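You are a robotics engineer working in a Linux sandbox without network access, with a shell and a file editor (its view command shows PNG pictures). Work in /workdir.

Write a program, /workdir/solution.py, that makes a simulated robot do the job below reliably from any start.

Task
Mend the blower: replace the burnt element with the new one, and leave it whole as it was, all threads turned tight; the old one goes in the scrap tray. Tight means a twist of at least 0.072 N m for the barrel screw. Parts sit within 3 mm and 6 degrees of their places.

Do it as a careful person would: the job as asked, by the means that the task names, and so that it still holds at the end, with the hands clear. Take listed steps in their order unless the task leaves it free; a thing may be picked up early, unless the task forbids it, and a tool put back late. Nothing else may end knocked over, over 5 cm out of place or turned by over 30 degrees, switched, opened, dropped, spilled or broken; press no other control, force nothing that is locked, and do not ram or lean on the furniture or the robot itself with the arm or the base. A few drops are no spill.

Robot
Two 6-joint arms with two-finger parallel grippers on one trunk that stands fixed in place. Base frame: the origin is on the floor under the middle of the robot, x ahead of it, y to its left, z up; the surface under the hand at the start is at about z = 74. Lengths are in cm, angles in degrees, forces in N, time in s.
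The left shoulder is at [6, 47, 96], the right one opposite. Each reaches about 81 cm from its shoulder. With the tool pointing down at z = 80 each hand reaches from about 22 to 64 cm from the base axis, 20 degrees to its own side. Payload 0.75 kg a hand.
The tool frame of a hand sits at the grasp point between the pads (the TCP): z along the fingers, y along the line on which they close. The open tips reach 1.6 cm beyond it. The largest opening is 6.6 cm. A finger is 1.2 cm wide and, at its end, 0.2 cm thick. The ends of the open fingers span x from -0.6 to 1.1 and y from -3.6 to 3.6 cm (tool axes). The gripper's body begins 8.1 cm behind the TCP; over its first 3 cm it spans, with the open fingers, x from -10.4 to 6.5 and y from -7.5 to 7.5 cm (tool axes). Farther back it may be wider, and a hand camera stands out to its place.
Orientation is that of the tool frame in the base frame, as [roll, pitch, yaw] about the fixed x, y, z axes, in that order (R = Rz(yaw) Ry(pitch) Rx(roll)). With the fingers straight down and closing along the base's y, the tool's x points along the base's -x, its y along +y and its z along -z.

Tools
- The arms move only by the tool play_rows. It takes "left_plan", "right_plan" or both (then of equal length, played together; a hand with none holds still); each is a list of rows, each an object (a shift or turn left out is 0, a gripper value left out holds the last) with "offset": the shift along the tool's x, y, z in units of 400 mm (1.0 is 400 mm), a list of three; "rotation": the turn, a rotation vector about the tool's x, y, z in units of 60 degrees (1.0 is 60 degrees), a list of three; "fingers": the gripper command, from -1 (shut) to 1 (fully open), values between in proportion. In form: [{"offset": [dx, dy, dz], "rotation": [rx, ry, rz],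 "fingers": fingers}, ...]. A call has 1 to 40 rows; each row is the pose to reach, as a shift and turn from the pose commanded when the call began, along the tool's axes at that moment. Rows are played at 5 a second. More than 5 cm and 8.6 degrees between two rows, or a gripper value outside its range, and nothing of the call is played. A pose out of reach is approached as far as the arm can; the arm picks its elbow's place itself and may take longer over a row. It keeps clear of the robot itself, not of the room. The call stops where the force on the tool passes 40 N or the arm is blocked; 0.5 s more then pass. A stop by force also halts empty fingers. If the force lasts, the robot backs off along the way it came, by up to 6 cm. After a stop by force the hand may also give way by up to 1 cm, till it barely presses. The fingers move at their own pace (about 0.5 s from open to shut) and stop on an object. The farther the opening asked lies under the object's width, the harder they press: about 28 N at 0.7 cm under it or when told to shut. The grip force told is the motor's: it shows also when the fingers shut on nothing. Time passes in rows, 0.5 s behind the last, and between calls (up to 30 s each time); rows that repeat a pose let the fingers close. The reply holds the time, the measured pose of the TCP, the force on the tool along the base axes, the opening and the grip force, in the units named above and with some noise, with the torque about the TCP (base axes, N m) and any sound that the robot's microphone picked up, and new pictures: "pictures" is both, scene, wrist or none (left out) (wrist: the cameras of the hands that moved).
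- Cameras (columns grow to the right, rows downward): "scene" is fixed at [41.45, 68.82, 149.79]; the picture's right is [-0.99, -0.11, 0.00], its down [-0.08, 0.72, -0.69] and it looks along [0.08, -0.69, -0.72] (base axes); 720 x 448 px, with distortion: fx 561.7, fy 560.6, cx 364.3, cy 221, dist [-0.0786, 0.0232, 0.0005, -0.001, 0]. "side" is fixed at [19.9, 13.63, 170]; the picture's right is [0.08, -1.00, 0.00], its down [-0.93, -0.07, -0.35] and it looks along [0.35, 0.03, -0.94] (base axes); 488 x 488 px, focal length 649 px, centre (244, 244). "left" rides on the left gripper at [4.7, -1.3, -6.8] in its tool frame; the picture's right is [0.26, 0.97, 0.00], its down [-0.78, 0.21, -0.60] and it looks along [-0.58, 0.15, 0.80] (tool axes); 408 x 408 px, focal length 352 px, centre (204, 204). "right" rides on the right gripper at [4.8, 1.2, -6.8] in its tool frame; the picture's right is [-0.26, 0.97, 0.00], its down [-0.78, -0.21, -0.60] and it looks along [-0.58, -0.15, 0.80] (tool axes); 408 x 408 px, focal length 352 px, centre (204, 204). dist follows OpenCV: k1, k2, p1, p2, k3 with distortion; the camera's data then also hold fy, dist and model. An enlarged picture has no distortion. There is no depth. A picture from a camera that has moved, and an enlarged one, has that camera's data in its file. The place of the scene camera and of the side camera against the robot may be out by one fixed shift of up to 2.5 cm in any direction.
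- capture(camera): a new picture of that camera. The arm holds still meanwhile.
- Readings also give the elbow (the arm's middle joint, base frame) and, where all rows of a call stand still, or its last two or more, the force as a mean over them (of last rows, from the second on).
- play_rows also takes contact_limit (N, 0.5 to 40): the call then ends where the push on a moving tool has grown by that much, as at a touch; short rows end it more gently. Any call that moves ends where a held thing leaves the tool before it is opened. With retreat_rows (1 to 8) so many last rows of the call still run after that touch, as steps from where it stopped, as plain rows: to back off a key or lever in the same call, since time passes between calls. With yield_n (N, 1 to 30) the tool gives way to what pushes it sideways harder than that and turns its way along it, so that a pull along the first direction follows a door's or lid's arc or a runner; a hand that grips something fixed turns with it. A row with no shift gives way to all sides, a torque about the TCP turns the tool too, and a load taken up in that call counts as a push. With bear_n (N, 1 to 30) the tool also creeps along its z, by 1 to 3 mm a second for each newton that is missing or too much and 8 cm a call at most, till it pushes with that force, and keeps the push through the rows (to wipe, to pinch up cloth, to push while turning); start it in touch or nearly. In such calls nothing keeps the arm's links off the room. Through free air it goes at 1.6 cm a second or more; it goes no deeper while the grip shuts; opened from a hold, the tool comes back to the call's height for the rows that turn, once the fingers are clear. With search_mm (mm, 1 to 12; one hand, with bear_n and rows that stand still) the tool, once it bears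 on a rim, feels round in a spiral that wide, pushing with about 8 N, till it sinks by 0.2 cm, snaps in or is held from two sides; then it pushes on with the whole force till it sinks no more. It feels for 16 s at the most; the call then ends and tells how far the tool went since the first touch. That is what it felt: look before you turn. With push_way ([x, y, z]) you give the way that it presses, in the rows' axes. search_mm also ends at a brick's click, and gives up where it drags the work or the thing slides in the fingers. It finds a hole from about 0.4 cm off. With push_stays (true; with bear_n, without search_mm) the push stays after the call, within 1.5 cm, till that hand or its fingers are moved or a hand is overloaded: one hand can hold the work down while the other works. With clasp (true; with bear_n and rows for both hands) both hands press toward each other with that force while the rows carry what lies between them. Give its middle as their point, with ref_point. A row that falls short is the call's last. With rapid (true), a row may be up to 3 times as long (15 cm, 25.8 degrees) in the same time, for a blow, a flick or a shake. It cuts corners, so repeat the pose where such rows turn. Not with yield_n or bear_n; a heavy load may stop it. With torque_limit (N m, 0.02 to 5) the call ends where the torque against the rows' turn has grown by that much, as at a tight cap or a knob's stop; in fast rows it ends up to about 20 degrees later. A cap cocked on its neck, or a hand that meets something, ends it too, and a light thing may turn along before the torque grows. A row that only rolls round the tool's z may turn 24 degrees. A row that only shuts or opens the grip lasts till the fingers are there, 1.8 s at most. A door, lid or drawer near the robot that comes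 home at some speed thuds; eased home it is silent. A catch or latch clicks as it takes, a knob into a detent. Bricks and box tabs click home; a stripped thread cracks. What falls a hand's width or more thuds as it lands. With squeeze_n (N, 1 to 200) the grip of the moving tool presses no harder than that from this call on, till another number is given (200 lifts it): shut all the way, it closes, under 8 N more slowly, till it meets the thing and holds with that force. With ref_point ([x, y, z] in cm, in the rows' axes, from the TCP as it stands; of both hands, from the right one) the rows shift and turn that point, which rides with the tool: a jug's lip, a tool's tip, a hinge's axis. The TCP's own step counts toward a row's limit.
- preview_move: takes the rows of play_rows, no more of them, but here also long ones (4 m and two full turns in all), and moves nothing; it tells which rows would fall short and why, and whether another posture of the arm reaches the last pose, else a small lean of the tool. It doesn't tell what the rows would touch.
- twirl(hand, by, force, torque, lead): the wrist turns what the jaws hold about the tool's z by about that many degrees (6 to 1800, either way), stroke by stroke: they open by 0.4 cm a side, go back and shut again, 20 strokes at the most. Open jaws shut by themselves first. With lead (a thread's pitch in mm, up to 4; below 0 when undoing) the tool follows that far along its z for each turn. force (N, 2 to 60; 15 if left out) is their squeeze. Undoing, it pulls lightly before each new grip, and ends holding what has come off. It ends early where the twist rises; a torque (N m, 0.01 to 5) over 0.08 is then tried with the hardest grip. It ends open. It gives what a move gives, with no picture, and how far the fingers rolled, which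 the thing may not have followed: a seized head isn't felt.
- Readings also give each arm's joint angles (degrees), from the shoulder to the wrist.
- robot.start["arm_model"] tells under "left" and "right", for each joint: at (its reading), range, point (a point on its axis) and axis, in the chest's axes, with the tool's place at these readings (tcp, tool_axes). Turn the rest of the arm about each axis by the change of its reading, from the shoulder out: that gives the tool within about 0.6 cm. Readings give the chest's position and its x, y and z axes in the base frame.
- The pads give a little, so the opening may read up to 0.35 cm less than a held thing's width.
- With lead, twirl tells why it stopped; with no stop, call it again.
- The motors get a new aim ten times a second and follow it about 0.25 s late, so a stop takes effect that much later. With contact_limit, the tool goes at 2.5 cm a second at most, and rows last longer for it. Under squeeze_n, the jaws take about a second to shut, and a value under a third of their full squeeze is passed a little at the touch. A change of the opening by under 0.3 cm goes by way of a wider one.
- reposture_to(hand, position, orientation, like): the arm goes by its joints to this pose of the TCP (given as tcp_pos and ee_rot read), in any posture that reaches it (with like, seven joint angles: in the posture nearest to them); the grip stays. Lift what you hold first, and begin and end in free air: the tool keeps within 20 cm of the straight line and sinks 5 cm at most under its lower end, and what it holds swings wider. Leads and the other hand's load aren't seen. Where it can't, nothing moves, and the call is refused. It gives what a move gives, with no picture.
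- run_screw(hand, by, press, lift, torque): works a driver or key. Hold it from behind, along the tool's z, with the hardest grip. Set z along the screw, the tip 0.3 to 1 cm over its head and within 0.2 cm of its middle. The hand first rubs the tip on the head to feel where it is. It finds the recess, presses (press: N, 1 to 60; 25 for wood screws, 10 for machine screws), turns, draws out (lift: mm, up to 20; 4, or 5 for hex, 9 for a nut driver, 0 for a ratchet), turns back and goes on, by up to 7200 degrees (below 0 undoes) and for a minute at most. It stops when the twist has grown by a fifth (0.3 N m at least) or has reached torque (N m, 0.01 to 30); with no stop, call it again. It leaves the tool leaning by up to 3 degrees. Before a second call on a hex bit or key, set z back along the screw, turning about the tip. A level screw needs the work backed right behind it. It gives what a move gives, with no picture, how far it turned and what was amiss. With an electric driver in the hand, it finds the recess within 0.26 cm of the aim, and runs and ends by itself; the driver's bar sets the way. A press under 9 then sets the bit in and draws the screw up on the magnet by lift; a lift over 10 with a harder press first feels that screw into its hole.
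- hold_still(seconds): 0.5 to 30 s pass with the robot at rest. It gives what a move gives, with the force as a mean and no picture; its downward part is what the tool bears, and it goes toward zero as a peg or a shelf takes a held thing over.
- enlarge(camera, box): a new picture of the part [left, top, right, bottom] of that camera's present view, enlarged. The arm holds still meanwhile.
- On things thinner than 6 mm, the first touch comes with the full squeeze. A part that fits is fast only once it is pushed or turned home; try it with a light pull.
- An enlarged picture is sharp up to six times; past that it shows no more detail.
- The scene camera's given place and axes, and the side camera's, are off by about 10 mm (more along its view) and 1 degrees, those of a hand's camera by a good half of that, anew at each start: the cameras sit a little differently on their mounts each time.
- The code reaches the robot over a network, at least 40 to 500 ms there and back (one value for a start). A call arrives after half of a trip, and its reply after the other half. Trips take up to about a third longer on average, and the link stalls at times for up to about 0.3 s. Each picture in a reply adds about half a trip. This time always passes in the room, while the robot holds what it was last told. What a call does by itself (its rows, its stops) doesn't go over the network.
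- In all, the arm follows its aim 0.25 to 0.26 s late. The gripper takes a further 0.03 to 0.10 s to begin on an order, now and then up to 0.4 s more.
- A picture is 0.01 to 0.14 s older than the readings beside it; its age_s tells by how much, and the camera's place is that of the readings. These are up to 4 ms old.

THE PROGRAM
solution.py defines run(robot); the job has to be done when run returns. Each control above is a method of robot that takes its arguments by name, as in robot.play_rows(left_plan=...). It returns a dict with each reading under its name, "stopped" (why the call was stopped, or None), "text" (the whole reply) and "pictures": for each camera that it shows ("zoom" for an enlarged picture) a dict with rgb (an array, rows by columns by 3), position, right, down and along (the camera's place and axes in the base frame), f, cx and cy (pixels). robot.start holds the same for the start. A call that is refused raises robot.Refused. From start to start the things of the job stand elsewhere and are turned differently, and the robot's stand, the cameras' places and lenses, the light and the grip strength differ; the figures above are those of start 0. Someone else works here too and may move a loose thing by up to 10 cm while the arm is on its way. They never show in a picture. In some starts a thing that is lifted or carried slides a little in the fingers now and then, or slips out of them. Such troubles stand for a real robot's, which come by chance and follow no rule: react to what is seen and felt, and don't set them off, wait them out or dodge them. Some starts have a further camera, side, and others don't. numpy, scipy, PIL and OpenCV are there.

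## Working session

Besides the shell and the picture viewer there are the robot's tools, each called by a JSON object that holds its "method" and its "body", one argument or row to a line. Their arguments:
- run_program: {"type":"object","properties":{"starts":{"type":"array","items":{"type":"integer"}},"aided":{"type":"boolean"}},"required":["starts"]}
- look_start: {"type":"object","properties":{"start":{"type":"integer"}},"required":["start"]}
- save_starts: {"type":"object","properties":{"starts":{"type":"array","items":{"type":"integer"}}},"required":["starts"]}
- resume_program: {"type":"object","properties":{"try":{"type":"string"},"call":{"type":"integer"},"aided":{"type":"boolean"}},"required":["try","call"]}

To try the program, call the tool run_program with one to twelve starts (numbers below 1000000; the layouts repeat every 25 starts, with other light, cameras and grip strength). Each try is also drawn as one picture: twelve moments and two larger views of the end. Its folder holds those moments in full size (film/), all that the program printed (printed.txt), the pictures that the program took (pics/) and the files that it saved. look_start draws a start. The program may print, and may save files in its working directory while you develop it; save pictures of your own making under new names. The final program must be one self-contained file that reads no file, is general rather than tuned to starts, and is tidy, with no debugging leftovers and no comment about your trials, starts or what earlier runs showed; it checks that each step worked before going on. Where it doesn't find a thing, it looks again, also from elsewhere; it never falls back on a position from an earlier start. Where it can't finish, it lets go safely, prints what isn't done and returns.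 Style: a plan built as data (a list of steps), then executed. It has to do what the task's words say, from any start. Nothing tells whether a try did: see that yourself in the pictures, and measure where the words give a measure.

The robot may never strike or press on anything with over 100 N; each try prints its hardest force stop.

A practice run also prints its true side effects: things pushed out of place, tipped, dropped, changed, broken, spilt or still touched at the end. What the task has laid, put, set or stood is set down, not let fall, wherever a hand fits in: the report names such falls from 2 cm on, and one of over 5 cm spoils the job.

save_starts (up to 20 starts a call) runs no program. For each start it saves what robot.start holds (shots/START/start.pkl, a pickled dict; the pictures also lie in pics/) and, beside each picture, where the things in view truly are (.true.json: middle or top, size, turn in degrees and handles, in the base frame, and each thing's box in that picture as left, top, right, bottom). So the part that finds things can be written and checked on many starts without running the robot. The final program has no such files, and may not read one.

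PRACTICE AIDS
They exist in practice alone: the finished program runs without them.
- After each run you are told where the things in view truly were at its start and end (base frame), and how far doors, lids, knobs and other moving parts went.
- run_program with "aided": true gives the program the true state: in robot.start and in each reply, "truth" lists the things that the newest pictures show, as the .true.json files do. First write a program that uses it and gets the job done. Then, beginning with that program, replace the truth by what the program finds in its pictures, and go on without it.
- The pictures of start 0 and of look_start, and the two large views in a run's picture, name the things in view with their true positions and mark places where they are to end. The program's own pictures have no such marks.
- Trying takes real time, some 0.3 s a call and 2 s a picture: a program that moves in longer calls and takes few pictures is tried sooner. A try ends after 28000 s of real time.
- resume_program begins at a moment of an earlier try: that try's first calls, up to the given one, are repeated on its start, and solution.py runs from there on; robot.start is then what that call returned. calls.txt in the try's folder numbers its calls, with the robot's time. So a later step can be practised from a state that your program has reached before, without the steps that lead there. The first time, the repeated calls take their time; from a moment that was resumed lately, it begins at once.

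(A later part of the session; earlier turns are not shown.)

```bash
cd /workdir; cat dev/src/i_hands.py
```

```text
# ---------------------------------------------------------------- handling

# How far above its foot a thing is gripped from behind and from the side,
# the opening that the jaws then read, and how hard they squeeze.
Hold = collections.namedtuple("Hold", "behind beside width squeeze")
HOLDS = {"nozzle": Hold(2.55, 1.3, 3.15, 200), "guard": Hold(5.0, 4.2, 4.35, 20), "barrel": Hold(6.2, 2.8, 3.2, 15),
         "sleeve": Hold(4.2, 0.9, 2.75, 4), "burnt element": Hold(3.9, 0.75, 2.15, 25),
         "new element": Hold(3.9, 0.75, 2.15, 25), "driver": Hold(12.85, 10.9, 2.4, 200)}
# The play of a thing in the jaws, as a rule and after it has slid; and the larger slides, rolls and swings.
IN_JAWS = vec(0.1, 0.04, 0.1, 0.7, 1.5, 0.7)
SLID = vec(0.5, 0.05, 0.7, 1, 9, 7)
SLIPS = list(itertools.product((0, -1.5, 1.5), (0, 30, -30, 60), (0, 18, -18, 40, -40)))


class Hands(Eyes):
    """Picks things up, passes them from hand to hand and sets them down.

    The left hand holds things from behind, along their axis; the right one from the side.
    """

    def __init__(self, robot):
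        super().__init__(robot)
        self.taken_from = {}
        self.failed_grips = collections.Counter()

    def aim(self, thing, base, p, R, point=ORIGIN):
        """What gives a held thing this pose on a base: a place, the tool's axes, and the tool's point for it."""
        at, axes = self.world.relative(base, None)
        return at + axes @ (p + R @ point), axes @ R @ thing.R.T, thing.p + thing.R @ point

    @staticmethod
    def grip_point(thing):
        """The point of a held thing's axis that is nearest to the TCP, in the thing's frame."""
        return Z * (-thing.p @ thing.R[:, 2])

    def back_off(self, arm):
        """Draws a hand back along its fingers until it is clear of everything."""
        room, (p, R) = Room(self.world, arm), arm.pose()
        for distance in range(16):
            goal = p - distance * R[:, 2]
            if min(room.clearance(goal, R), room.height(goal, R)) > 1.3:
                break
        if distance:
            arm.move(goal - 0.5 * R[:, 2], R, step=1.5)

    def close_in(self, arm, grip, look, back, aside=0):
        """Brings the open jaws to a grip from this far back, and to the camera's side; looks on the way."""
        p, R = grip()
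        self.travel(arm, p + R @ vec(aside, 0, -back), R)
        for rest in (2.5, 0):
            look(rest)
            p, R = grip()
            arm.go(p - rest * R[:, 2], R, within=0.1, step=2)
        look(None)
        arm.settle(*grip(), within=0.07)

    def shut(self, arm, thing):
        """Shuts the jaws on a thing, which from then on rides with the hand."""
        hold = HOLDS[thing.name]
        p, R = self.world.relative(thing, arm)
        arm.set_fingers(0, 6, squeeze_n=hold.squeeze)
        if abs(arm.gap - hold.width) > 0.45:
            arm.set_fingers(hold.width + 1.5)
            raise Trouble(f"the jaws missed the {thing.name}")
        point = Z * (-p @ R[:, 2])
        centred = swing(R[:, 2], R[:, 2] * (1, 0, 1)) @ R
        self.world.put(thing, arm, (p + R @ point) * (1, 0, 1) - centred @ point, centred, IN_JAWS, point)

    @staticmethod
    def is_gripped(thing):
        return thing.parent.gap > HOLDS[thing.name].width - 0.7

    def regard(self, thing, play=IN_JAWS):
        """Learns how a held thing sits in the jaws."""
        arm, world, pivot = thing.parent, self.world, self.grip_point(thing)
        if not self.is_gripped(thing):
            self.lose(thing, "has left the jaws")
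        self.view = world.snap(arm)
        if not (world.make_out(arm, self.view, thing, (play, SLID), pivot, WELL_SEEN)
                or world.make_out(arm, self.view, thing, [SLID], pivot, WELL_SEEN + 0.1, SLIPS)):
            raise Trouble(f"the {thing.name} does not show in the jaws")

    def release(self, thing, base, p, R, spread):
        """Opens the jaws on a thing that now rests on a base, and takes the hand away."""
        arm = thing.parent
        arm.set_fingers(arm.OPENING if abs(thing.R[2, 2]) > 0.8 else arm.gap + 1.2, 3)
        self.world.put(thing, base, p, R, spread, thing.model.middle)
        self.back_off(arm)

    def grip_from_above(self, thing, look):
        """The left hand grips a standing thing."""
        arm, world, height = self.left, self.world, HOLDS[thing.name].behind
        camera = heading(bearing(arm.chain.shoulder - world.place_of(thing)))
        if thing.name == "barrel":
            camera = along(world.relative(thing, None)[1][:, 0], camera)

        def grip():
            p, R = world.relative(thing, None)
            return p + R[:, 2] * height, frame(-R[:, 2], camera)

        arm.set_fingers(arm.OPENING)
        self.close_in(arm, grip, look, thing.model.top - height + 6, 5)
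        self.shut(arm, thing)

    def pick_standing(self, thing):
        self.stand_by(self.right)
        self.grip_from_above(thing, lambda rest: self.check_on(self.left, thing, SHIFTED * (1 if rest else 0.2)))
        self.back_off(self.left)
        self.regard(thing)

    def grip_from_side(self, room, thing, height, way):
        """The grip on a lying thing with the fingertips just off the mat, the camera toward its foot or top."""
        p, R = self.world.relative(thing, None)
        point = p + R[:, 2] * height
        axes = room.arm.leaned(point, frame(R[:, 2] * R[2, 2] - Z, -way * R[:, 2]), ORIGIN)
        return point + axes[:, 2] * min(room.height(point, axes) - 0.15, 0) / -axes[2, 2], axes

    def pick_lying(self, thing):
        """Picks a thing up from the side: if it can be done, so that it is ready to be handed over."""
        world, hold, choices = self.world, HOLDS[thing.name], []
        opening = hold.width + 1.6
        if thing.name == "new element":
            self.find_pins(thing)
        for arm in world.arms:
            room = Room(world, arm, opening, but=(thing, self.other(arm)))
            for height, way in itertools.product(hold.beside + vec(0, 1.9, 3.4), (1, -1)):
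                p, R = self.grip_from_side(room, thing, height, way)
                q, lean = arm.joints_for(p, R), angle_between(R[:, 2], -Z)
                if q is not None and abs(q[5]) < 165 and lean < 40:
                    ready = arm is self.right and way == 1 and height == hold.beside and lean < 11
                    merit = (10 * room.clearance(p, R, 0.5) + 2 * ready - 3 * self.failed_grips[arm.side, height, way]
                             - 0.1 * lean - 0.1 * abs(height - thing.model.top / 2))
                    choices.append((merit, room, height, way))
        if not choices:
            raise Trouble(f"the {thing.name} is out of reach")
        _, room, height, way = max(choices, key=lambda choice: choice[0])
        arm = room.arm
        self.stand_by(self.other(arm))
        arm.set_fingers(arm.OPENING)

        def look(rest):
            self.check_on(arm, thing, SHIFTED * (1 if rest else 0.2))
            if rest == 0:
                arm.set_fingers(opening)
                self.failed_grips[arm.side, height, way] += 1

        self.close_in(arm, lambda: self.grip_from_side(room, thing, height, way), look, 11)
        rested = world.relative(thing, self.board)
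        self.shut(arm, thing)
        self.failed_grips.clear()
        self.taken_from.setdefault(thing.name, rested)
        p, R = arm.pose()
        arm.move(p + 2.5 * Z, R, step=1)
        self.regard(thing)

    def lowered(self, room, thing, p, R, floor):
        """The aim at which a held thing, or else a fingertip, meets the floor."""
        at, axes, about = self.aim(thing, self.board, p, R, thing.model.middle)
        for _ in range(3):
            at = at + Z * (floor - room.height(at - axes @ about, axes))
            axes = room.arm.leaned(at, axes, about)
        return at, axes, about

    def set_down(self, thing, p, R, floor=0.0, look=()):
        """Sets a held thing down in this pose on the board; returns with the hand clear of it."""
        arm, world = thing.parent, self.world
        for height in (6, 1.5):
            at, axes, about = self.lowered(Room(world, arm), thing, p, R, floor)
            (self.travel if height > 2 else Arm.go)(arm, at + height * Z, axes, about)
            self.regard(thing)
            for other in (self.blower, self.board):
                world.observe(arm, self.view, other)
            for other in look:
                if not world.make_out(arm, self.view, other, [SHIFTED / 2], other.model.middle, 0.4):
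                    self.lose(other, "is not where it was")
        room = Room(world, arm, arm.gap + 1.2)
        at, axes, about = self.lowered(room, thing, p, R, floor)
        arm.go(at + 0.5 * Z, axes, about, within=0.1, step=1)
        arm.nudge(at + 0.1 * Z, axes, about)
        arm.nudge(at - 0.25 * Z, axes, about, free=False)
        here, turned = world.relative(thing, self.board)
        middle = here + turned @ thing.model.middle
        rested = swing(turned[:, 2], R[:, 2]) @ turned
        middle[2] = (p + R @ thing.model.middle)[2]
        self.release(thing, self.board, middle - rested @ thing.model.middle, rested, (0.2, 0.2, 0.03, 0.3, 0.3, 2))

    def free_spots(self, arm, merit):
        """Places on the mat, best first: clear of other things, and as the merit of their true place says."""
        room = Room(self.world, arm, but=self.world.arms)
        spots = np.array([(x, y, 0) for x in range(-14, 12, 2) for y in range(-36, 37, 2)], float)
        p, R = self.world.relative(self.board, None)
        places = spots @ R.T + p
        return spots[np.argsort([-merit(place, free) for place, free in zip(places, room.others.query(places + Z)[0])])]

    def park(self, thing):
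        """Stands the thing in the left hand on a free place of the mat, turned as it is."""
        shoulder = self.left.chain.shoulder
        spot = self.free_spots(self.left, lambda place, free: min(free, 10)
                               - 0.03 * max(abs(norm((place - shoulder)[:2]) - 41) - 6, 0) ** 2 + 0.02 * place[1])[0]
        R = self.world.relative(thing, self.board)[1]
        self.set_down(thing, spot, swing(R[:, 2], Z) @ R)

    def lay_down(self, thing, spots, floor, suits=lambda p, R: True, look=()):
        """Lays a thing that is held from the side at the first of these spots where the hand fits."""
        arm, world = thing.parent, self.world
        room = Room(world, arm, arm.gap + 1.2, but=[self.other(arm)])
        height, lying_axes = RESTS[thing.name][0]
        up = bearing(-thing.R[2])
        for spot in spots:
            choices = []
            for yaw in range(0, 360, 15):
                R = turn(Z * yaw) @ lying_axes @ turn(-Z * up)
                p = spot + (floor + height) * Z - R @ thing.model.middle
                at, axes, about = self.lowered(room, thing, p, R, floor)
                q = arm.joints_for(at - axes @ about, axes)
                slope = abs(np.degrees(np.arcsin((axes @ thing.R)[2, 2])))
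                if q is not None and abs(q[5]) < 150 and slope < 7 and suits(p, R):
                    choices.append((room.clearance(at - axes @ about, axes, 1.5) - 0.002 * abs(q[5]) - 0.03 * slope, p, R))
            merit, p, R = max(choices, key=lambda choice: choice[0], default=(0, None, None))
            if merit > 0.7:
                return self.set_down(thing, p, R, floor, look)
        raise Trouble(f"there is no place to lay the {thing.name}")

    def lay_handily(self, thing):
        """Lays a thing down where the right hand can pick it up well."""
        arm, right = thing.parent, self.right.chain.shoulder
        self.stand_by(self.other(arm))

        def merit(place, free):
            return (min(free, 5) - 0.4 * max(norm((place - right)[:2]) - 56, 0)
                    - 0.2 * max(norm((place - arm.chain.shoulder)[:2]) - 56, 0))

        def suits(p, R):
            at, axes = self.world.relative(self.board, None)
            return angle_between(-axes @ R[:, 2], (right - at - axes @ p) * (1, 1, 0)) < 125

        self.lay_down(thing, self.free_spots(arm, merit)[:40], 0, suits)

    def meeting(self, thing):
        """The pose in which the holder offers a thing: upright, over the mat, where both hands have room."""
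        world, left, right, hold = self.world, self.left, self.right, HOLDS[thing.name]
        holder, best = thing.parent, (-np.inf, None)
        rooms = {arm: Room(world, arm, but=world.arms) for arm in world.arms}
        for x, y in itertools.product((-13, -9, -5), range(-32, 1, 3)):
            spot = world.place_of(self.board, vec(x, y, 15))
            axis = unit(Z + 0.2 * heading(bearing(left.chain.shoulder - spot)))
            ahead = heading(bearing(spot - right.chain.shoulder))
            ahead = ahead - Z * (ahead @ axis) / axis[2]
            across = along(np.cross(axis, ahead), left.chain.shoulder - spot)
            poses = {right: (spot, frame(ahead, -axis)), left: (spot + (hold.behind - hold.beside) * axis, frame(-axis, across))}
            ends = [(arm, p - back * R[:, 2], R) for arm, (p, R) in poses.items()
                    for back in (0, 7 if arm is right else thing.model.top - hold.behind + 5)]
            if all(arm.joints_for(p, R) is not None for arm, p, R in ends):
                merit = (min(rooms[arm].clearance(p, R, 5) for arm, p, R in ends)
                         - 0.1 * norm(spot - left.chain.shoulder) + 0.03 * x)
                best = max(best, (merit, (spot, poses[holder][1])), key=lambda choice: choice[0])
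        if best[1] is None:
            raise Trouble("there is no place for the hands to meet")
        spot, R = best[1]
        return spot, R @ swing(thing.R[:, 2], -X if holder is right else -Z), thing.p + thing.R[:, 2] * hold.beside

    def offer(self, thing):
        """Holds a thing out to the other hand."""
        taker = self.other(thing.parent)
        self.stand_by(taker)
        taker.set_fingers(taker.OPENING)
        self.travel(thing.parent, *self.meeting(thing))
        self.regard(thing)

    def crosswise_grip(self, thing):
        """The other hand's grip on an offered thing: its fingers close crosswise to those that hold it."""
        (p, R), hold, across = self.world.relative(thing, None), HOLDS[thing.name], thing.parent.pose()[1][:, 1]
        if thing.parent is self.right:
            return p + R[:, 2] * hold.behind, frame(-R[:, 2], along(across, self.left.chain.shoulder - p))
        ahead = frame(R[:, 2], along(across, p - self.right.chain.shoulder))[:, 0]
        return p + R[:, 2] * hold.beside - 0.4 * ahead, frame(ahead, -R[:, 2])

    def shows_to_taker(self, thing):
        """The other hand's camera learns where an offered thing is."""
        taker = self.other(thing.parent)
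        self.see(taker, thing.parent)
        plays = 2 * IN_JAWS, 5 * IN_JAWS
        return self.world.make_out(taker, self.view, thing, plays, self.grip_point(thing), WELL_SEEN)

    def sight_pins(self, thing):
        """The right camera learns how the pins of the element in the left hand are rolled."""
        world, arm = self.world, self.right
        self.offer(thing)
        p, R = self.crosswise_grip(thing)
        self.travel(arm, p - 6 * R[:, 2], R)
        self.shows_to_taker(thing)
        self.view = world.snap(arm, world.place_of(thing), 5)
        rolls = [turn(Z * roll) for roll in range(-90, 90, 10)]
        scores = world.pin_scores(arm, self.view, thing, rolls)
        thing.R = thing.R @ rolls[scores.argmax()]
        world.loosen(thing, (0, 0, 0, 0, 0, 8), axes=thing.R)
        if scores.max() < 0.35 or world.observe(arm, self.view, thing) < WELL_SEEN:
            raise Trouble(f"the {thing.name} does not show its pins")
        self.part_hands()

    def hand_over(self, thing):
        """Passes a thing to the other hand."""
        giver, taker = thing.parent, self.other(thing.parent)
        self.offer(thing)

        def look(rest):
            if not self.shows_to_taker(thing) and rest:
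                raise Trouble(f"the {taker.side} camera does not show the {thing.name}")
            if not rest:
                self.see(giver, thing, taker)

        back = thing.model.top - HOLDS[thing.name].behind + 5 if taker is self.left else 7
        self.close_in(taker, lambda: self.crosswise_grip(thing), look, back)
        self.shut(taker, thing)
        giver.set_fingers(giver.OPENING, 3)
        self.back_off(giver)
        self.regard(thing)
        self.stand_by(self.left)
        self.stand_by(giver)

    def is_held_well(self, thing):
        """Whether a thing sits in its hand as that hand is meant to hold it."""
        hold, (x, _, _) = HOLDS[thing.name], thing.p
        if thing.parent is self.right:
            return angle_between(thing.R[:, 2], -X) < 14 and abs(self.grip_point(thing)[2] - hold.beside) < 0.5
        return (angle_between(thing.R[:, 2], -Z) < 9 and abs(self.grip_point(thing)[2] - hold.behind) < 1
                and (thing.name != "driver" or abs(x) < 0.45))

    def locate(self, thing):
        """Finds a thing that is lost. A part of the stack may have fallen onto its seat."""
        if thing.name in SEATS:
            self.check_blower()
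            thing.model = MODELS[thing.name]
            self.world.put(thing, self.blower, SEATS[thing.name] * Z, UPRIGHT, (0.05, 0.05, 0.2, 1, 1, 3))
            if self.see(self.left, thing, around=self.world.place_of(thing, thing.model.middle), width=14) > 0.7:
                return
            thing.p = None
        self.seek(thing)

    def fetch(self, thing, arm):
        """Gets a thing from wherever it is: into the left hand from behind, or the right one from the side."""
        for _ in range(9):
            if thing.p is None:
                self.locate(thing)
            elif thing.parent is self.blower:
                self.pull_off(thing)
            elif thing.parent is self.board:
                (self.pick_standing if thing.R[2, 2] > 0.9 else self.pick_lying)(thing)
            elif self.is_held_well(thing):
                if thing.parent is arm:
                    return
                self.hand_over(thing)
            elif angle_between(thing.R[:, 2], -Z) > 45:
                self.lay_handily(thing)
            elif RESTS[thing.name][0][1][2, 2] > 0.9:
                self.park(thing)
            else:
                self.hand_over(thing)
        raise Trouble(f"the {thing.name} cannot be gripped well")
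```

```bash
cd /workdir; cat dev/src/j_job.py
```

```text
# ---------------------------------------------------------------- the job

# For each part: the height of its foot where it meets what it goes onto, and whether it snaps in.
Fit = collections.namedtuple("Fit", "entry snaps")
FITS = {"new element": Fit(0.9, True), "sleeve": Fit(5.2, False), "barrel": Fit(6.8, False),
        "guard": Fit(4.8, False), "nozzle": Fit(7.5, True)}
NUDGED = vec(0.06, 0.06, 0.005, 0.02, 0.02, 0.6)
SEATED = vec(0.03, 0.03, 0.03, 0.3, 0.3, 0.7)
# The height of the bit in a tight screw, how far a screw rises until it is free, and how far in one stroke.
BIT_HEIGHT, THREAD, RISE = 0.56, 0.47, 0.055
STROKE, TIGHT_TORQUE = 270, 0.18
# The height of a tight screw's top.
HEAD_HEIGHT = 0.77
TRIAL_OFFSETS = [ORIGIN, ORIGIN] + [0.09 * heading(angle) for angle in range(0, 360, 60)]
UNDO_SCREWS = [("undo", 0), ("undo", 1), ("put_back", "driver")]


class Job(Hands):
    """The steps of the repair. Each may be called again after it has failed."""

    def __init__(self, robot):
        super().__init__(robot)
        self.levels = [BIT_HEIGHT] * len(SCREW_HOLES)

    def stack_height(self):
        return max([part.p[2] + part.model.top for part in self.world.riders(self.blower)], default=0)

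    def height_of(self, thing):
        return self.world.relative(thing, self.blower)[0][2]

    def look_at_blower(self, around=None, width=None):
        """The left camera learns where the blower and its outermost part are."""
        arm, world = self.left, self.world
        self.view = world.snap(arm, around, width)
        world.make_out(arm, self.view, self.blower, (NUDGED, 10 * NUDGED), ORIGIN, 0.4)
        world.observe(arm, self.view, self.board)
        return [world.observe(arm, self.view, part) for part in world.riders(self.blower)[-1:]]

    def shows_on_top(self):
        return min(self.look_at_blower()) > WELL_SEEN

    def gauge(self, thing, play=IN_JAWS):
        """Learns how the held part stands to the blower; returns the height of its foot."""
        self.regard(thing, play)
        self.look_at_blower()
        self.world.observe(self.left, self.view, thing)
        return self.height_of(thing)

    def pull_off(self, thing):
        """Grips the outermost part and draws it straight up until it is free."""
        def look(_):
            if not self.shows_on_top():
                raise Trouble(f"the {thing.name} does not show on the blower")

        arm, rested = self.left, (thing.p, thing.R)
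        self.stand_by(self.right)
        self.grip_from_above(thing, look)
        p, R = arm.pose()
        for _ in range(5):
            if arm.pose()[0][2] < p[2] + 0.7:
                arm.push(0.5 * Z)
        if self.gauge(thing, IN_JAWS * (1, 1, 5, 1, 1, 1)) < SEATS[thing.name] + 0.4:
            self.release(thing, self.blower, *rested, SEATED)
            raise Trouble(f"the {thing.name} does not come off", UNDO_SCREWS if thing.name == "barrel" else ())
        arm.move(p + (self.stack_height() - SEATS[thing.name] + 2.2) * Z, R, step=0.9)
        self.regard(thing)

    def wrist_for(self, thing, p, R):
        """The angle of the last joint at which the held thing has this pose on the board."""
        at, axes, _ = self.aim(thing, self.board, p, R)
        return wrap(bearing(axes[:, 0]) - bearing(thing.parent.chain.shoulder - at))

    def either_way(self, thing, p, yaw):
        """Of two turns of the held thing, half a turn apart, the one that is easier for the wrist."""
        return min((turn(Z * yaw), turn(Z * (yaw + 180))), key=lambda R: abs(self.wrist_for(thing, p, R)))

    def take_off(self, name):
        """Takes a part off and stands it aside; the barrel on the bar, which leaves room for its screws."""
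        thing = self.world[name]
        if thing.p is None:
            self.locate(thing)
        if thing.parent is self.blower:
            self.pull_off(thing)
        if thing.parent is self.left and name == "barrel":
            self.set_down(thing, BAR_TOP, self.either_way(thing, BAR_TOP, 90), floor=BAR_TOP[2])
        elif thing.parent is self.left:
            self.park(thing)

    def is_in_tray(self, thing):
        p, R = self.world.relative(thing, self.world["tray"])
        return thing.parent is self.board and np.all(np.abs(p + R @ thing.model.middle) < (5.5, 4, 3))

    def scrap(self, name):
        thing, tray = self.world[name], self.world["tray"]
        self.find(tray.name)
        if thing.p is None:
            self.locate(thing)
        if self.is_in_tray(thing):
            return
        self.fetch(thing, self.right)
        self.stand_by(self.left)
        self.face(self.right, self.world.place_of(tray), 30)
        self.check_on(self.right, tray)
        spots = [(tray.p + x * tray.R[:, 0]) * (1, 1, 0) for x in (0, -1.5, 1.5)]
        self.lay_down(thing, spots, TRAY_FLOOR, look=[tray])
        self.forget(thing)
        self.seek(thing)
        if not self.is_in_tray(thing):
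            raise Trouble(f"the {name} is not in the tray")

    def steer(self, thing, R, height, how, offset=ORIGIN, **options):
        """Brings the foot of the held part to this height over the plate."""
        how(self.left, *self.aim(thing, self.blower, offset + height * Z, R), **options)

    def start_on(self, thing, R):
        """Gets the held part started on what it goes onto; where it catches, tries a little to the side."""
        entry, clear = FITS[thing.name].entry, self.stack_height()
        self.steer(thing, R, clear + 3, self.travel)
        for height in (clear + 1.5, entry + 0.4):
            self.gauge(thing)
            self.steer(thing, R, height, Arm.go, within=0.1, step=1.2)
        for offset in TRIAL_OFFSETS:
            self.steer(thing, R, entry + 0.3, Arm.settle, offset)
            self.gauge(thing, IN_JAWS / 2)
            self.steer(thing, R, entry + 0.3, Arm.settle, offset, within=0.05)
            self.steer(thing, R, entry, Arm.nudge, offset)
            self.steer(thing, R, entry - 0.5, Arm.nudge, offset, free=False)
            if self.gauge(thing, IN_JAWS * (1, 1, 3, 1, 1, 1)) < entry - 0.25:
                return
        raise Trouble(f"the {thing.name} does not go on")

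    def is_fast(self):
        """Presses the held part harder until it snaps in; if it is silent, tries it with a light pull."""
        for _ in range(3):
            if not self.link.heard("snap"):
                self.left.push(-0.3 * Z)
        return self.link.heard("snap") or self.left.push(0.1 * Z) + self.left.push(0.35 * Z) < 0.15

    def press_down(self, thing, R, offset=ORIGIN):
        for height in (0, -0.3):
            self.steer(thing, R, SEATS[thing.name] + height, Arm.nudge, offset, free=False)

    def is_down(self, thing):
        return self.gauge(thing, IN_JAWS * (1, 1, 3, 1, 1, 1)) < SEATS[thing.name] + 0.2

    def screw_heads(self, risen, half):
        """What the present picture shows where the heads of the barrel's screws are if they stand upright."""
        p, R = self.world.seen_from(self.left, self.world["barrel"])
        return [self.view.patch(p + R @ (hole + (HEAD_HEIGHT + risen) * Z), R, half) for hole in SCREW_HOLES]

    def seat_barrel(self, barrel):
        """Lowers the barrel until both its screws stand in their holes. One that misses tips over, and looks different."""
        for offset in 2 * TRIAL_OFFSETS:
            self.steer(barrel, UPRIGHT, 1.3, Arm.go, within=0.2, step=0.7)
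            self.gauge(barrel)
            hanging = self.screw_heads(0, 0.32)
            self.steer(barrel, UPRIGHT, 0.95, Arm.settle, offset / 2, within=0.06)
            self.steer(barrel, UPRIGHT, 0.45, Arm.nudge, offset / 2)
            self.press_down(barrel, UPRIGHT)
            if not self.is_down(barrel):
                continue
            if all(cv2.matchTemplate(now, before, cv2.TM_CCOEFF_NORMED).max() > 0.58
                   for now, before in zip(self.screw_heads(THREAD, 0.52), hanging)):
                return True
        return False

    def seat(self, thing, R):
        """Takes a part that is started all the way down; returns whether it is home."""
        seat = SEATS[thing.name]
        if self.height_of(thing) > seat + 1.5:
            self.steer(thing, R, seat + 1.2, Arm.move, step=0.7)
            self.gauge(thing)
            self.steer(thing, R, seat + 1.1, Arm.settle, within=0.06)
            self.steer(thing, R, seat + 0.5, Arm.nudge)
        self.press_down(thing, R)
        return self.is_fast() if FITS[thing.name].snaps else self.is_down(thing)

    def put_on(self, name):
        thing, R = self.world[name], UPRIGHT
        self.fetch(thing, self.left)
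        if name == "new element":
            self.sight_pins(thing)
            R = self.either_way(thing, ORIGIN, 0)
        self.link.sounds.clear()
        self.start_on(thing, R)
        if not (self.seat_barrel(thing) if name == "barrel" else self.seat(thing, R)):
            raise Trouble(f"the {name} does not go home")
        self.release(thing, self.blower, SEATS[name] * Z, R, SEATED)
        if not self.shows_on_top():
            self.lose(thing, "does not show on its seat")

    def put_back(self, name):
        thing = self.world[name]
        self.fetch(thing, self.right)
        p, R = self.taken_from[name]
        self.set_down(thing, p, R @ turn(-Z * bearing(-thing.R[2])) @ turn(Z * bearing(R[2])))
        self.stand_by(self.right)

    def steer_bit(self, spot, height, how, **options):
        """Brings the driver's tip to this height over a spot of the plate."""
        place = self.world.place_of(self.blower, spot + height * Z)
        how(self.left, place, frame(-Z, self.left.pose()[1][:, 0]), self.world["driver"].p, **options)

    def carry_bit(self, place):
        self.travel(self.left, place, downward(bearing(self.left.chain.shoulder - place)), self.world["driver"].p)

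    def sight_tip(self):
        """Learns just where the driver's tip is, with the plain mat behind it."""
        driver, arm = self.world["driver"], self.left
        spot = self.free_spots(arm, lambda place, free: min(free, 8) - 0.05 * norm(place - arm.chain.shoulder))[0]
        self.carry_bit(self.world.place_of(self.board, spot + 8 * Z))
        self.regard(driver, IN_JAWS * (1, 1, 2, 1, 1, 12))
        self.view = self.world.snap(arm, self.world.place_of(driver), 4.5)
        plays, rolls = (IN_JAWS * (0.5, 0.5, 0.5, 0.5, 0.5, 5), 2 * IN_JAWS), [(0, roll, 0) for roll in (0, 20, -20, 45)]
        if not self.world.make_out(arm, self.view, driver, plays, self.grip_point(driver), 0.6, rolls):
            raise Trouble("the driver's tip does not show")

    def look_at_bit(self):
        """Learns where the driver's tip is on the blower, and returns that."""
        if min(self.look_at_blower(self.world.place_of(self.world["driver"]), 7)) < 0.3:
            raise Trouble("the barrel does not show beside the driver's tip")
        return self.world.relative(self.world["driver"], self.blower)[0]

    def bring_bit(self, screw):
        """Takes the driver's tip to a screw. A touch on the plate beside it tells how far the tip stands out."""
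        driver, beside = self.world["driver"], turn(-50 * Z) @ SCREW_HOLES[screw]
        for _ in range(3):
            self.fetch(driver, self.left)
            self.sight_tip()
            if self.is_held_well(driver):
                break
        self.carry_bit(self.world.place_of(self.blower, beside + 10 * Z))
        for height in (5, 0.9):
            self.look_at_blower()
            self.steer_bit(beside, height, Arm.go, step=2)
        for depth in (0.45, 0.8, 1.15):
            self.steer_bit(beside, 0.65 - depth, Arm.nudge, free=False)
            self.steer_bit(beside, -depth, Arm.nudge, free=False)
            if self.look_at_bit()[2] > 0.25 - depth:
                self.world.loosen(driver, (0, 0, 0.3, 0, 0, 0))
                self.world.touch(driver, self.blower, beside, (9, 9, 0.01))
                return self.steer_bit(beside, self.levels[screw] + 0.8, Arm.move)
        raise Trouble("the driver's tip does not meet the plate")

    def stroke(self, screw, way):
        """Sets the bit into a screw and swings the wrist once. Returns whether that met the torque."""
        arm, hole, level = self.left, SCREW_HOLES[screw], self.levels[screw]
        is_firm = level < BIT_HEIGHT + 2.5 * RISE
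        arm.roll(arm.q[5] - way * STROKE / 2)
        self.steer_bit(hole, level + 0.65, Arm.settle, within=0.15)
        self.look_at_bit()
        for tries_left in (3, 2, 1, 0):
            self.steer_bit(hole, level + 0.6, Arm.settle, within=0.09)
            self.steer_bit(hole, level + 0.2, Arm.nudge)
            self.steer_bit(hole, level - (0.45 if is_firm or way > 0 else 0.2), Arm.nudge, free=False)
            miss = self.world.relative(self.world["driver"], self.blower)[0] - hole - level * Z
            if norm(miss[:2]) < 0.18 and miss[2] < 0.18 or not tries_left:
                break
            self.lift_bit(screw)
        limit = TIGHT_TORQUE * (2 if is_firm and way < 0 else 1)
        return (arm.roll(way * STROKE, 12 if is_firm else 22, torque_limit=limit)
                and arm.roll(way * min(40, 170 - abs(arm.q[5])), 8, torque_limit=limit))

    def lift_bit(self, screw):
        arm, driver = self.left, self.world["driver"]
        height = self.height_of(driver)
        arm.nudge(arm.point(driver.p) + 0.8 * Z, arm.pose()[1], driver.p)
        if self.height_of(driver) < height + 0.55:
            self.steer_bit(SCREW_HOLES[screw], height + 0.8, Arm.nudge)

    def drive(self, screw, way, is_done):
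        """Works a screw, stroke by stroke. The bit's height tells whether it sat in the screw, and how far that is out."""
        driver, hole, levels, doubts = self.world["driver"], SCREW_HOLES[screw], [], 0
        self.bring_bit(screw)
        for _ in range(20):
            resists = self.stroke(screw, way)
            tip = self.look_at_bit() - hole
            sat = (norm(tip[:2]) < 0.35 and -0.2 < tip[2] - BIT_HEIGHT < THREAD + 0.2
                   and abs(tip[2] - self.levels[screw] + way * RISE / 2) < 0.14 + RISE * doubts)
            doubts = 0 if sat else doubts + 1
            if sat:
                self.world.loosen(driver, (0, 0, 0, 0.1, 0.4, 0), self.grip_point(driver))
                self.world.touch(driver, self.blower, hole, (0.05, 0.05, 9))
                self.levels[screw] = self.height_of(driver)
                levels.append(self.levels[screw])
            self.lift_bit(screw)
            done = sat and is_done(self.levels[screw] - BIT_HEIGHT, resists, levels)
            if done or resists or not sat:
                self.steer_bit(hole, 10, Arm.move)
                if done:
                    return
                if doubts > 5:
                    break
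                self.bring_bit(screw)
        raise Trouble(f"screw {screw + 1} does not come to its end")

    def undo(self, screw):
        """Turns a screw back until it has risen by its thread and rises no more."""
        def is_free(risen, resists, levels):
            stays = len(levels) > 3 and np.ptp(levels[-4:]) < 1.5 * RISE
            return risen > 0.7 * THREAD and (resists or stays or len(levels) > THREAD / RISE + 1)

        self.drive(screw, -1, is_free)

    def tighten(self, screw):
        """Turns a screw in until it is down and resists with the torque."""
        self.drive(screw, 1, lambda risen, resists, _: resists and risen < 0.4 * THREAD)

    def clear_hands(self):
        for arm in self.world.arms:
            self.back_off(arm)
            self.stand_by(arm)

    def recover(self):
        """After a setback: notes what has left the jaws, gets the hands clear and looks at the blower again."""
        self.link.call("hold_still", seconds=1)
        for arm in self.world.arms:
            thing = self.held_by(arm)
            if thing is not None and not self.is_gripped(thing):
                self.forget(thing)
            if self.held_by(arm) is None:
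                arm.set_fingers(arm.gap + 1.2)
            self.back_off(arm)
        self.world.doubt_arms()
        self.part_hands()
        if self.blower.p is not None:
            self.check_blower()

    def put_away(self, hand):
        """Sets down whatever a hand still holds."""
        thing = self.held_by(getattr(self, hand))
        if thing is not None and thing.parent is self.left and angle_between(thing.R[:, 2], -Z) < 45:
            (self.park if RESTS[thing.name][0][1][2, 2] > 0.9 else self.hand_over)(thing)
        if thing is not None and isinstance(thing.parent, Arm):
            self.lay_handily(thing)

    def let_go(self, hand):
        """The last resort: lowers a hand over a free place until its load rests on the mat, and opens it."""
        arm = getattr(self, hand)
        thing = self.held_by(arm)
        if thing is not None:
            spot = self.free_spots(arm, lambda place, free: min(free, 10) - 0.1 * norm(place - arm.chain.shoulder))[0]
            place, R = self.world.place_of(self.board, spot), arm.pose()[1]
            self.travel(arm, place + Z * (3 - Room(self.world, arm).height(place, R)), R)
            for _ in range(12):
                if arm.push(-0.5 * Z) < 0.2:
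                    break
            self.release(thing, self.board, *self.world.relative(thing, self.board), SHIFTED)

    def attempt(self, action, *arguments):
        """Does a step, and returns the trouble if there was one."""
        try:
            getattr(self, action)(*arguments)
        except Trouble as trouble:
            return trouble
        except (ValueError, np.linalg.LinAlgError) as fault:
            return Trouble(f"a reckoning failed ({fault})")
        return None


PLAN = [
    ("learn_mount", "right"),
    ("learn_mount", "left"),
    ("find_kit",),
    ("survey",),
    ("find", "tray"),
    ("find", "driver"),
    ("find", "new element"),
    ("take_off", "nozzle"),
    ("take_off", "guard"),
    *UNDO_SCREWS,
    ("take_off", "barrel"),
    ("take_off", "sleeve"),
    ("scrap", "burnt element"),
    ("put_on", "new element"),
    ("put_on", "sleeve"),
    ("put_on", "barrel"),
    ("tighten", 0),
    ("tighten", 1),
    ("put_back", "driver"),
    ("put_on", "guard"),
    ("put_on", "nozzle"),
    ("clear_hands",),
]
RETREAT = [("put_away", "left"), ("put_away", "right"), ("let_go", "left"), ("let_go", "right"), ("clear_hands",)]
MOST_SETBACKS = 4


def describe(step):
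    return " ".join(map(str, step)).replace("_", " ")


def execute(job, plan):
    """Works through a plan; a step that fails is tried again. Returns the steps that are not done."""
    steps, setbacks = collections.deque(plan), collections.Counter()
    while steps:
        step = steps[0]
        trouble = job.attempt(*step)
        if trouble is None:
            steps.popleft()
            continue
        print(f"Setback in '{describe(step)}': {trouble}")
        setbacks[step] += 1
        job.attempt("recover")
        if setbacks[step] > MOST_SETBACKS:
            break
        steps.extendleft(reversed(trouble.first))
    return steps


def run(robot):
    job = Job(robot)
    left_over = execute(job, PLAN)
    if left_over:
        for step in RETREAT:
            execute(job, [step])
        print("Not done:", "; ".join(map(describe, left_over)))
    else:
        print("The blower is mended.")
```

```bash
cd /workdir; cat dev/S.py; cat dev/dbg.py; cat dev/fake.py; cat dev/x_barrel.py; cat dev/lg.sh; cat dev/ed.py; nproc; free -g
```

```text
import glob,pickle,sys,time
for _f in sorted(glob.glob('/workdir/dev/src/[a-y]_*.py')): exec(compile(open(_f).read(),_f,'exec'))
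np.set_printoptions(precision=2,suppress=True,linewidth=200)
START=pickle.load(open('/workdir/shots/0/start.pkl','rb'))
def slim(r): return {k:v for k,v in r.items() if k not in('pictures','text')}
def arms(robot):
    if 'arm_model' not in robot.start: robot.start['arm_model']=START['arm_model']
    k=Link(robot); return k,Arm(k,'left'),Arm(k,'right')
def truth(k,name):
    return [t for t in k.readings.get('truth',[]) if name in t['name'] and 'centre' in t]
def brief(k,name): print('     ',[(t['name'][:9],t['centre'],t['yaw'],t['tilt']) for t in truth(k,name)])
def extra(k):
    L=[l for l in k.readings['text'].split('\n') if not l.startswith(('time:','left_','right_','chest','left joints','right joints'))]
    if L: print('   TEXT',L)
def show(A,tag=''):
    print(tag,'t',A.link.readings['time'],A.read('tcp_pos'),A.read('ee_rot'),'F',A.read('wrist_force'),'M',A.read('moment'),'gap',A.gap,A.link.readings['stopped'] or '')
def Rm(e): return Rotation.from_euler('xyz',e,degrees=True).as_matrix()
def spin(A,tip,ax,ang,P=None,step=8.,dz=0):
    p0,R0=A.pose(); P=p0+R0@tip if P is None else P; a=R0@ax; n=int(max(1,np.ceil(abs(ang)/step))); Q=[]; q=A.q
    for i in range(1,n+1):
        R=turn(a*ang*i/n)@R0; q=A.reach(P+a*dz*i/n-R@tip,R,q); Q.append(q)
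    return Q
def cal0(L):
    L.errors[OFFSETS]=[0.3,0.45,-2.2,0,-2.1,0.4]
    G=turn([1.5,1.5,0])@downward(180); tip=vec(0,.05,12.85); S=vec(45.13,27.69,85.3)+[.09,.08,0]
    q=L.chain.solve(S-G@tip,G); p,R=L.pose_at(q); L.errors[18:21]=vec(45.5,27.1,85.2)-p-R@tip
    return L.errors[18:21],R[:,2]
def tr(k,*names):
    out=[]
    for n in names:
        for t in truth(k,n): out.append('%s %s y%s t%s'%(t['name'].split()[-1][:4],t['centre'],t['yaw'],t['tilt']))
    print('    ','; '.join(out),(k.readings['stopped'] or '')[:60],[l for l in k.readings['text'].split('\n') if 'heard' in l] or '')
# development hooks: logging of observations, truth comparison, state pickles
import json,os
NPIC=[0]; SPENT={}; LOG=[]; CALLS=[0]; VERB=[1]; TRUTH={}; PLAYS=[]; SCREWS=[]
_call=Link.call
def call(self,name,**kw):
    t0=time.time(); s0=self.readings['time']; r=_call(self,name,**kw); CALLS[0]+=1; NPIC[0]+=name in('capture','enlarge'); e=SPENT.setdefault(name,[0,0,0]); e[0]+=1; e[1]+=time.time()-t0; e[2]+=self.readings['time']-s0
    for t in r.get('truth',[]):
        if 'centre' in t: TRUTH[t['name']]=dict(t,call=CALLS[0])
    s=[(t['centre'],t['yaw'],t['tilt']) for t in r.get('truth',[]) if 'barrel screw' in t['name'] and 'centre' in t]
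    if s: SCREWS[:]=s
    if r.get('stopped') and VERB[0]: print('      ! call',CALLS[0],r['stopped'][:90])
    h=[l for l in r.get('text','').split('\n') if 'heard' in l]
    if h and VERB[0]: print('      ~ call',CALLS[0],h)
    return r
Link.call=call
def _all(w,arm):
    LOG[-1]['all']={t.name:w.seen_from(arm,t) for t in w.things.values() if t.p is not None}
    LOG[-1]['sketch']=[t.name for t in w.things.values() if t.model is not MODELS[t.name]]
    LOG[-1]['hands']=[(h.gap,*w.seen_from(arm,h)) for h in w.arms]
_match=World.match
def match(self,arm,view,item):
    p0,R0=self.seen_from(arm,item)
    f,lesson=_match(self,arm,view,item); p,R=lesson[:2]
    name=item.side+' hand' if isinstance(item,Arm) else item.name
    if not getattr(view,'logged',0):
        view.logged=1; LOG.append(dict(view=dict(k=NPIC[0],f=view.f,cx=view.centre[0]+.5,cy=view.centre[1]+.5),call=CALLS[0],arm=arm.side,gap=arm.gap,items=[])); _all(self,arm)
    LOG[-1]['items'].append((name,p0,R0,p,R,f))
    if name not in LOG[-1]['all']: _all(self,arm)
    if VERB[0]>1: print('      obs',CALLS[0],arm.side[0],name,'%.2f'%f,'d',R.T@(p-p0),R.T@rotvec(R@R0.T))
    return f,lesson
World.match=match
_learn=World.learn
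def learn(self,viewer,*a):
    _learn(self,viewer,*a)
    if isinstance(viewer,Arm): _all(self,viewer)
World.learn=learn
_play=Arm.play
def play(self,path,free=True):
    q0,s0=self.q,self.play_state.copy(); boost=1; _play(self,path,free); PLAYS.append((CALLS[0],self.side,q0,s0,path[-1],len(path),free,boost,self.q,self.play_state.copy()))
Arm.play=play
def savelog(name='log.pkl'):
    for e in LOG: e['view'].update(back=e['view']['k']-NPIC[0]-1,dir=os.getcwd())
    pickle.dump(LOG,open(name,'wb')); pickle.dump(PLAYS,open('plays.pkl','wb'))
def dump(job,name,**more):
    w=job.world; w.catch_up(); ref=lambda x:None if x is None else ('arm',x.side) if isinstance(x,Arm) else ('thing',x.name)
    S=dict(more,time=job.link.readings['time'],tcp=job.link.readings['left_tcp_pos'],calls=CALLS[0],spread=w.spread,arms={a.side:(a.errors,a.play_state,w.joints[a],w.mounts[a]) for a in w.arms},
       things={t.name:(ref(t.parent),t.p,t.R) for t in w.things.values()},model=job.link.robot.start['arm_model'],sketch=[t.name for t in w.things.values() if t.model is not MODELS[t.name]],
       notes={k:v for k,v in vars(job).items() if isinstance(v,(dict,list,float,int,np.ndarray))})
    pickle.dump(S,open(name,'wb'))
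def restore(cls,robot,name):
    S=pickle.load(open(name,'rb')); robot.start['arm_model']=S['model']; robot.start['pictures']=START['pictures']
    job=cls(robot); w=job.world; CALLS[0]=S['calls']; w.spread=S['spread']
    for a in w.arms: a.errors,a.play_state,w.joints[a],w.mounts[a]=S['arms'][a.side]
    for n,(par,p,R) in S['things'].items():
        t=w[n]; t.p,t.R=p,R; t.parent=None if par is None else w[par[1]] if par[0]=='thing' else getattr(w,par[1])
    for n in S.get('sketch',[]): w[n].model=SKETCHES[n]
    n=S['notes']; job.last_seen.update(n.pop('last_seen')); vars(job).update(n); return job
TN={'new element':('new element',vec(0,0,2.15)),'burnt element':('burnt element',vec(0,0,2.15)),'tray':('scrap tray',vec(0,0,1.4)),'driver':('cross screwdriver',vec(0,0,10.2)),
    'nozzle':('nozzle',vec(0,0,2.2)),'guard':('heat guard',vec(0,0,2.9)),'barrel':('steel barrel',vec(0,0,3.75)),'sleeve':('sleeve',vec(0,0,2.9)),'blower':('hand blower',vec(3.75,0,-4.55))}
def compare(job,*names):
    w=job.world; out=[]
    for n in names:
        T=[t for k,t in TRUTH.items() if TN[n][0] in k and ('hand blower'!=TN[n][0] or 'board' not in k)]
        if w[n].p is None or not T: out.append(n+' ?'); continue
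        t=T[0]; p,R=w.relative(w[n],None)
        out.append('%s err%s tilt %.1f/%s yaw %.0f/%s%s'%(n,p+R@TN[n][1]-t['centre'],angle_between(R[:,2],Z),t['tilt'],bearing(R[:,0]) if R[2,2]>.7 else bearing(R[:,2]),t['yaw'],'' if t['call']==CALLS[0] else ' (old %d)'%(CALLS[0]-t['call'])))
    print('   =',CALLS[0],'; '.join(out))
_shut=Hands.shut
def shut(self,arm,thing):
    p,R=self.world.relative(thing,arm); sf=arm.set_fingers; gaps=[]
    arm.set_fingers=lambda *a,**k:(sf(*a,**k),gaps.append(arm.gap))[0]
    try: _shut(self,arm,thing)
    finally:
        del arm.set_fingers
        h=-p@R[:,2]
        if VERB[0]: print('   shut',CALLS[0],arm.side,thing.name,'gap',gaps[:1],'h %.2f'%h,'off',p+R[:,2]*h,'axis',R[:,2])
Hands.shut=shut

def _tr(name,part='centre'): return [t[part] for k,t in TRUTH.items() if name in k]
_stroke=Job.stroke
def stroke(self,screw,way):
    c=CALLS[0]; r=_stroke(self,screw,way)
    if VERB[0]: print('   stroke',CALLS[0],'n',CALLS[0]-c,screw,way,r,'M',self.left.read('moment')[2],'q7',round(self.left.q[5]),'pre',self.world.relative(self.world['driver'],self.blower)[0]-SCREW_HOLES[screw],end=' ')
    return r
Job.stroke=stroke
_touch=World.touch
def touch(self,thing,base,place,within):
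    p=self.relative(thing,base)[0]-place; t0=thing.p; _touch(self,thing,base,place,within)
    if VERB[0]: print('TOUCH' if within[0]>1 else 'sat',p,'tip',thing.p,'d',thing.p-t0,end='\n' if within[0]>1 else ' ')
World.touch=touch
_lift=Job.lift_bit
def lift_bit(self,screw):
    if VERB[0]: print('at',self.world.relative(self.world['driver'],self.blower)[0]-SCREW_HOLES[screw],'fit',' '.join('%s%.0f'%(i[0][:3],100*i[5]) for i in LOG[-1]['items']),[s[0][2] for s in SCREWS])
    _lift(self,screw)
Job.lift_bit=lift_bit
_sight=Job.sight_tip
def sight_tip(self):
    d=self.world['driver']; p0=d.p; _sight(self)
    if VERB[0]: print('   sight',CALLS[0],d.p,'d',d.p-p0,'roll %.0f'%bearing(d.R[:,0]),'gap',self.left.gap,'fit',[round(i[5],2) for e in LOG[-2:] for i in e['items']])
Job.sight_tip=sight_tip
_gauge=Job.gauge
def gauge(self,thing,*a):
    h=_gauge(self,thing,*a); p,R=self.world.relative(thing,self.blower)
    if VERB[0]: print('   gauge',CALLS[0],thing.name,p,rotvec(R),'fit',' '.join('%s%.0f'%(i[0][:3],100*i[5]) for i in LOG[-1]['items'] if i[5] is not None),'F',self.left.read('wrist_force'))
    return h
Job.gauge=gauge
_pins=Job.sight_pins
def sight_pins(self,thing):
    r0=bearing(thing.R[:,0]); ps=World.pin_scores; sc=[]
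    World.pin_scores=lambda *a:(sc.append(ps(*a)),sc[-1])[1]
    try: _pins(self,thing)
    finally: World.pin_scores=ps; print('   pins',CALLS[0],'roll %.1f -> %.1f'%(r0,bearing(thing.R[:,0])),sc,[round(i[5],2) for e in LOG[-2:] for i in e['items']])
Job.sight_pins=sight_pins
_heads=Job.screw_heads; HANG=[]
def screw_heads(self,risen,half):
    h=_heads(self,risen,half)
    if risen: print('   heads',CALLS[0],[round(float(cv2.matchTemplate(a,b,cv2.TM_CCOEFF_NORMED).max()),2) for a,b in zip(h,HANG)],SCREWS)
    else: HANG[:]=h
    return h
Job.screw_heads=screw_heads
def traced(cls,name):
    f=getattr(cls,name)
    def g(self,*a,**k):
        if VERB[0]: print('  >',CALLS[0],name,*[x.name for x in a if isinstance(x,Thing)],flush=True)
        return f(self,*a,**k)
    setattr(cls,name,g)
for _n in 'seek locate pick_lying pick_standing lay_handily hand_over park pull_off find_pins check_blower is_fast seat_barrel sight_pins'.split(): traced(Job,_n)
# offline stand-in: restores a dumped state, moves kinematically (for geometry checks only)
exec(open('/workdir/dev/S.py').read()); exec(open('/workdir/dev/dbg.py').read())
import copy
class Fake:
    def __init__(self): self.start=copy.deepcopy(START)
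def setq(job,arm,q,gap=None):
    r=job.link.readings; p,R=arm.chain.forward(q); j=np.zeros(7); j[Chain.JOINTS]=q
    r[arm.side+'_joint angles']=list(j); r[arm.side+'_tcp_pos']=list(p); r[arm.side+'_ee_rot']=list(Rotation.from_matrix(R).as_euler('xyz',degrees=True))
    if gap is not None: r[arm.side+'_finger_gap']=gap
def fake(name):
    job=restore(Job,Fake(),glob.glob('/workdir/runs/'+name)[0]); job.link.readings=dict(job.link.readings)
    for a in job.world.arms:
        h=job.held_by(a); setq(job,a,job.world.joints[a],HOLDS[h.name].width if h else 6.6)
        a.play=lambda path,a=a,**k:(setq(job,a,path[-1]),dict(stopped=None))[1]
    return job
def experiment(job):
    w=job.world; L=job.left; b=w['barrel']
    job.stand_by(job.right)
    job.grip_from_above(b,lambda _: job.shows_on_top())
    def rep(tag):
        job.gauge(b); print('  ##',tag,SCREWS,[(t['centre'],t['yaw'],t['tilt']) for k,t in TRUTH.items() if k=='steel barrel'])
    rep('gripped')
    for dx,dy,yaw in CFG['trials']:
        R=turn(Z*yaw); off=vec(dx,dy,0); print('TRIAL',dx,dy,yaw)
        job.steer(b,UPRIGHT,1.2,Arm.go,within=.1,step=.7)
        job.steer(b,R,1.0,Arm.settle,off,within=.05); rep('above')
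        job.steer(b,R,0.45,Arm.nudge,off); rep('half')
        if CFG.get('wiggle'):
            for a in CFG['wiggle']: L.roll(a)
            rep('wiggled')
        for h in (0,-.3): job.steer(b,R,h,Arm.nudge,off,free=False)
        rep('down')
# lg.sh RUN FROMSTEP TOSTEP
awk -v a="^STEP $2 " -v b="^STEP $3 " '$0~a{f=1} $0~b{f=0} f' /workdir/runs/$1/log.txt | sed 's/\[array.*)\]//; s/fit //; s/new element/ne/g; s/  */ /g; s/\[ /[/g' | cut -c1-${4:-170}
def edit(name,*pairs):
    f=name if name.startswith('/') else '/workdir/dev/src/'+name; s=open(f).read()
    for a,b in pairs:
        if isinstance(a,tuple):
            assert s.count(a[0])==1,(name,a,s.count(a[0]))
            i=s.index(a[0]); j=s.index(a[1],i) if a[1] else len(s); s=s[:i]+b+s[j:]
        else:
            assert s.count(a)==1,(name,a,s.count(a)); s=s.replace(a,b)
    open(f,'w').write(s)
2
               total        used        free      shared  buff/cache   available
Mem:               3           0           3           0           0           3
Swap:              0           0           0
```

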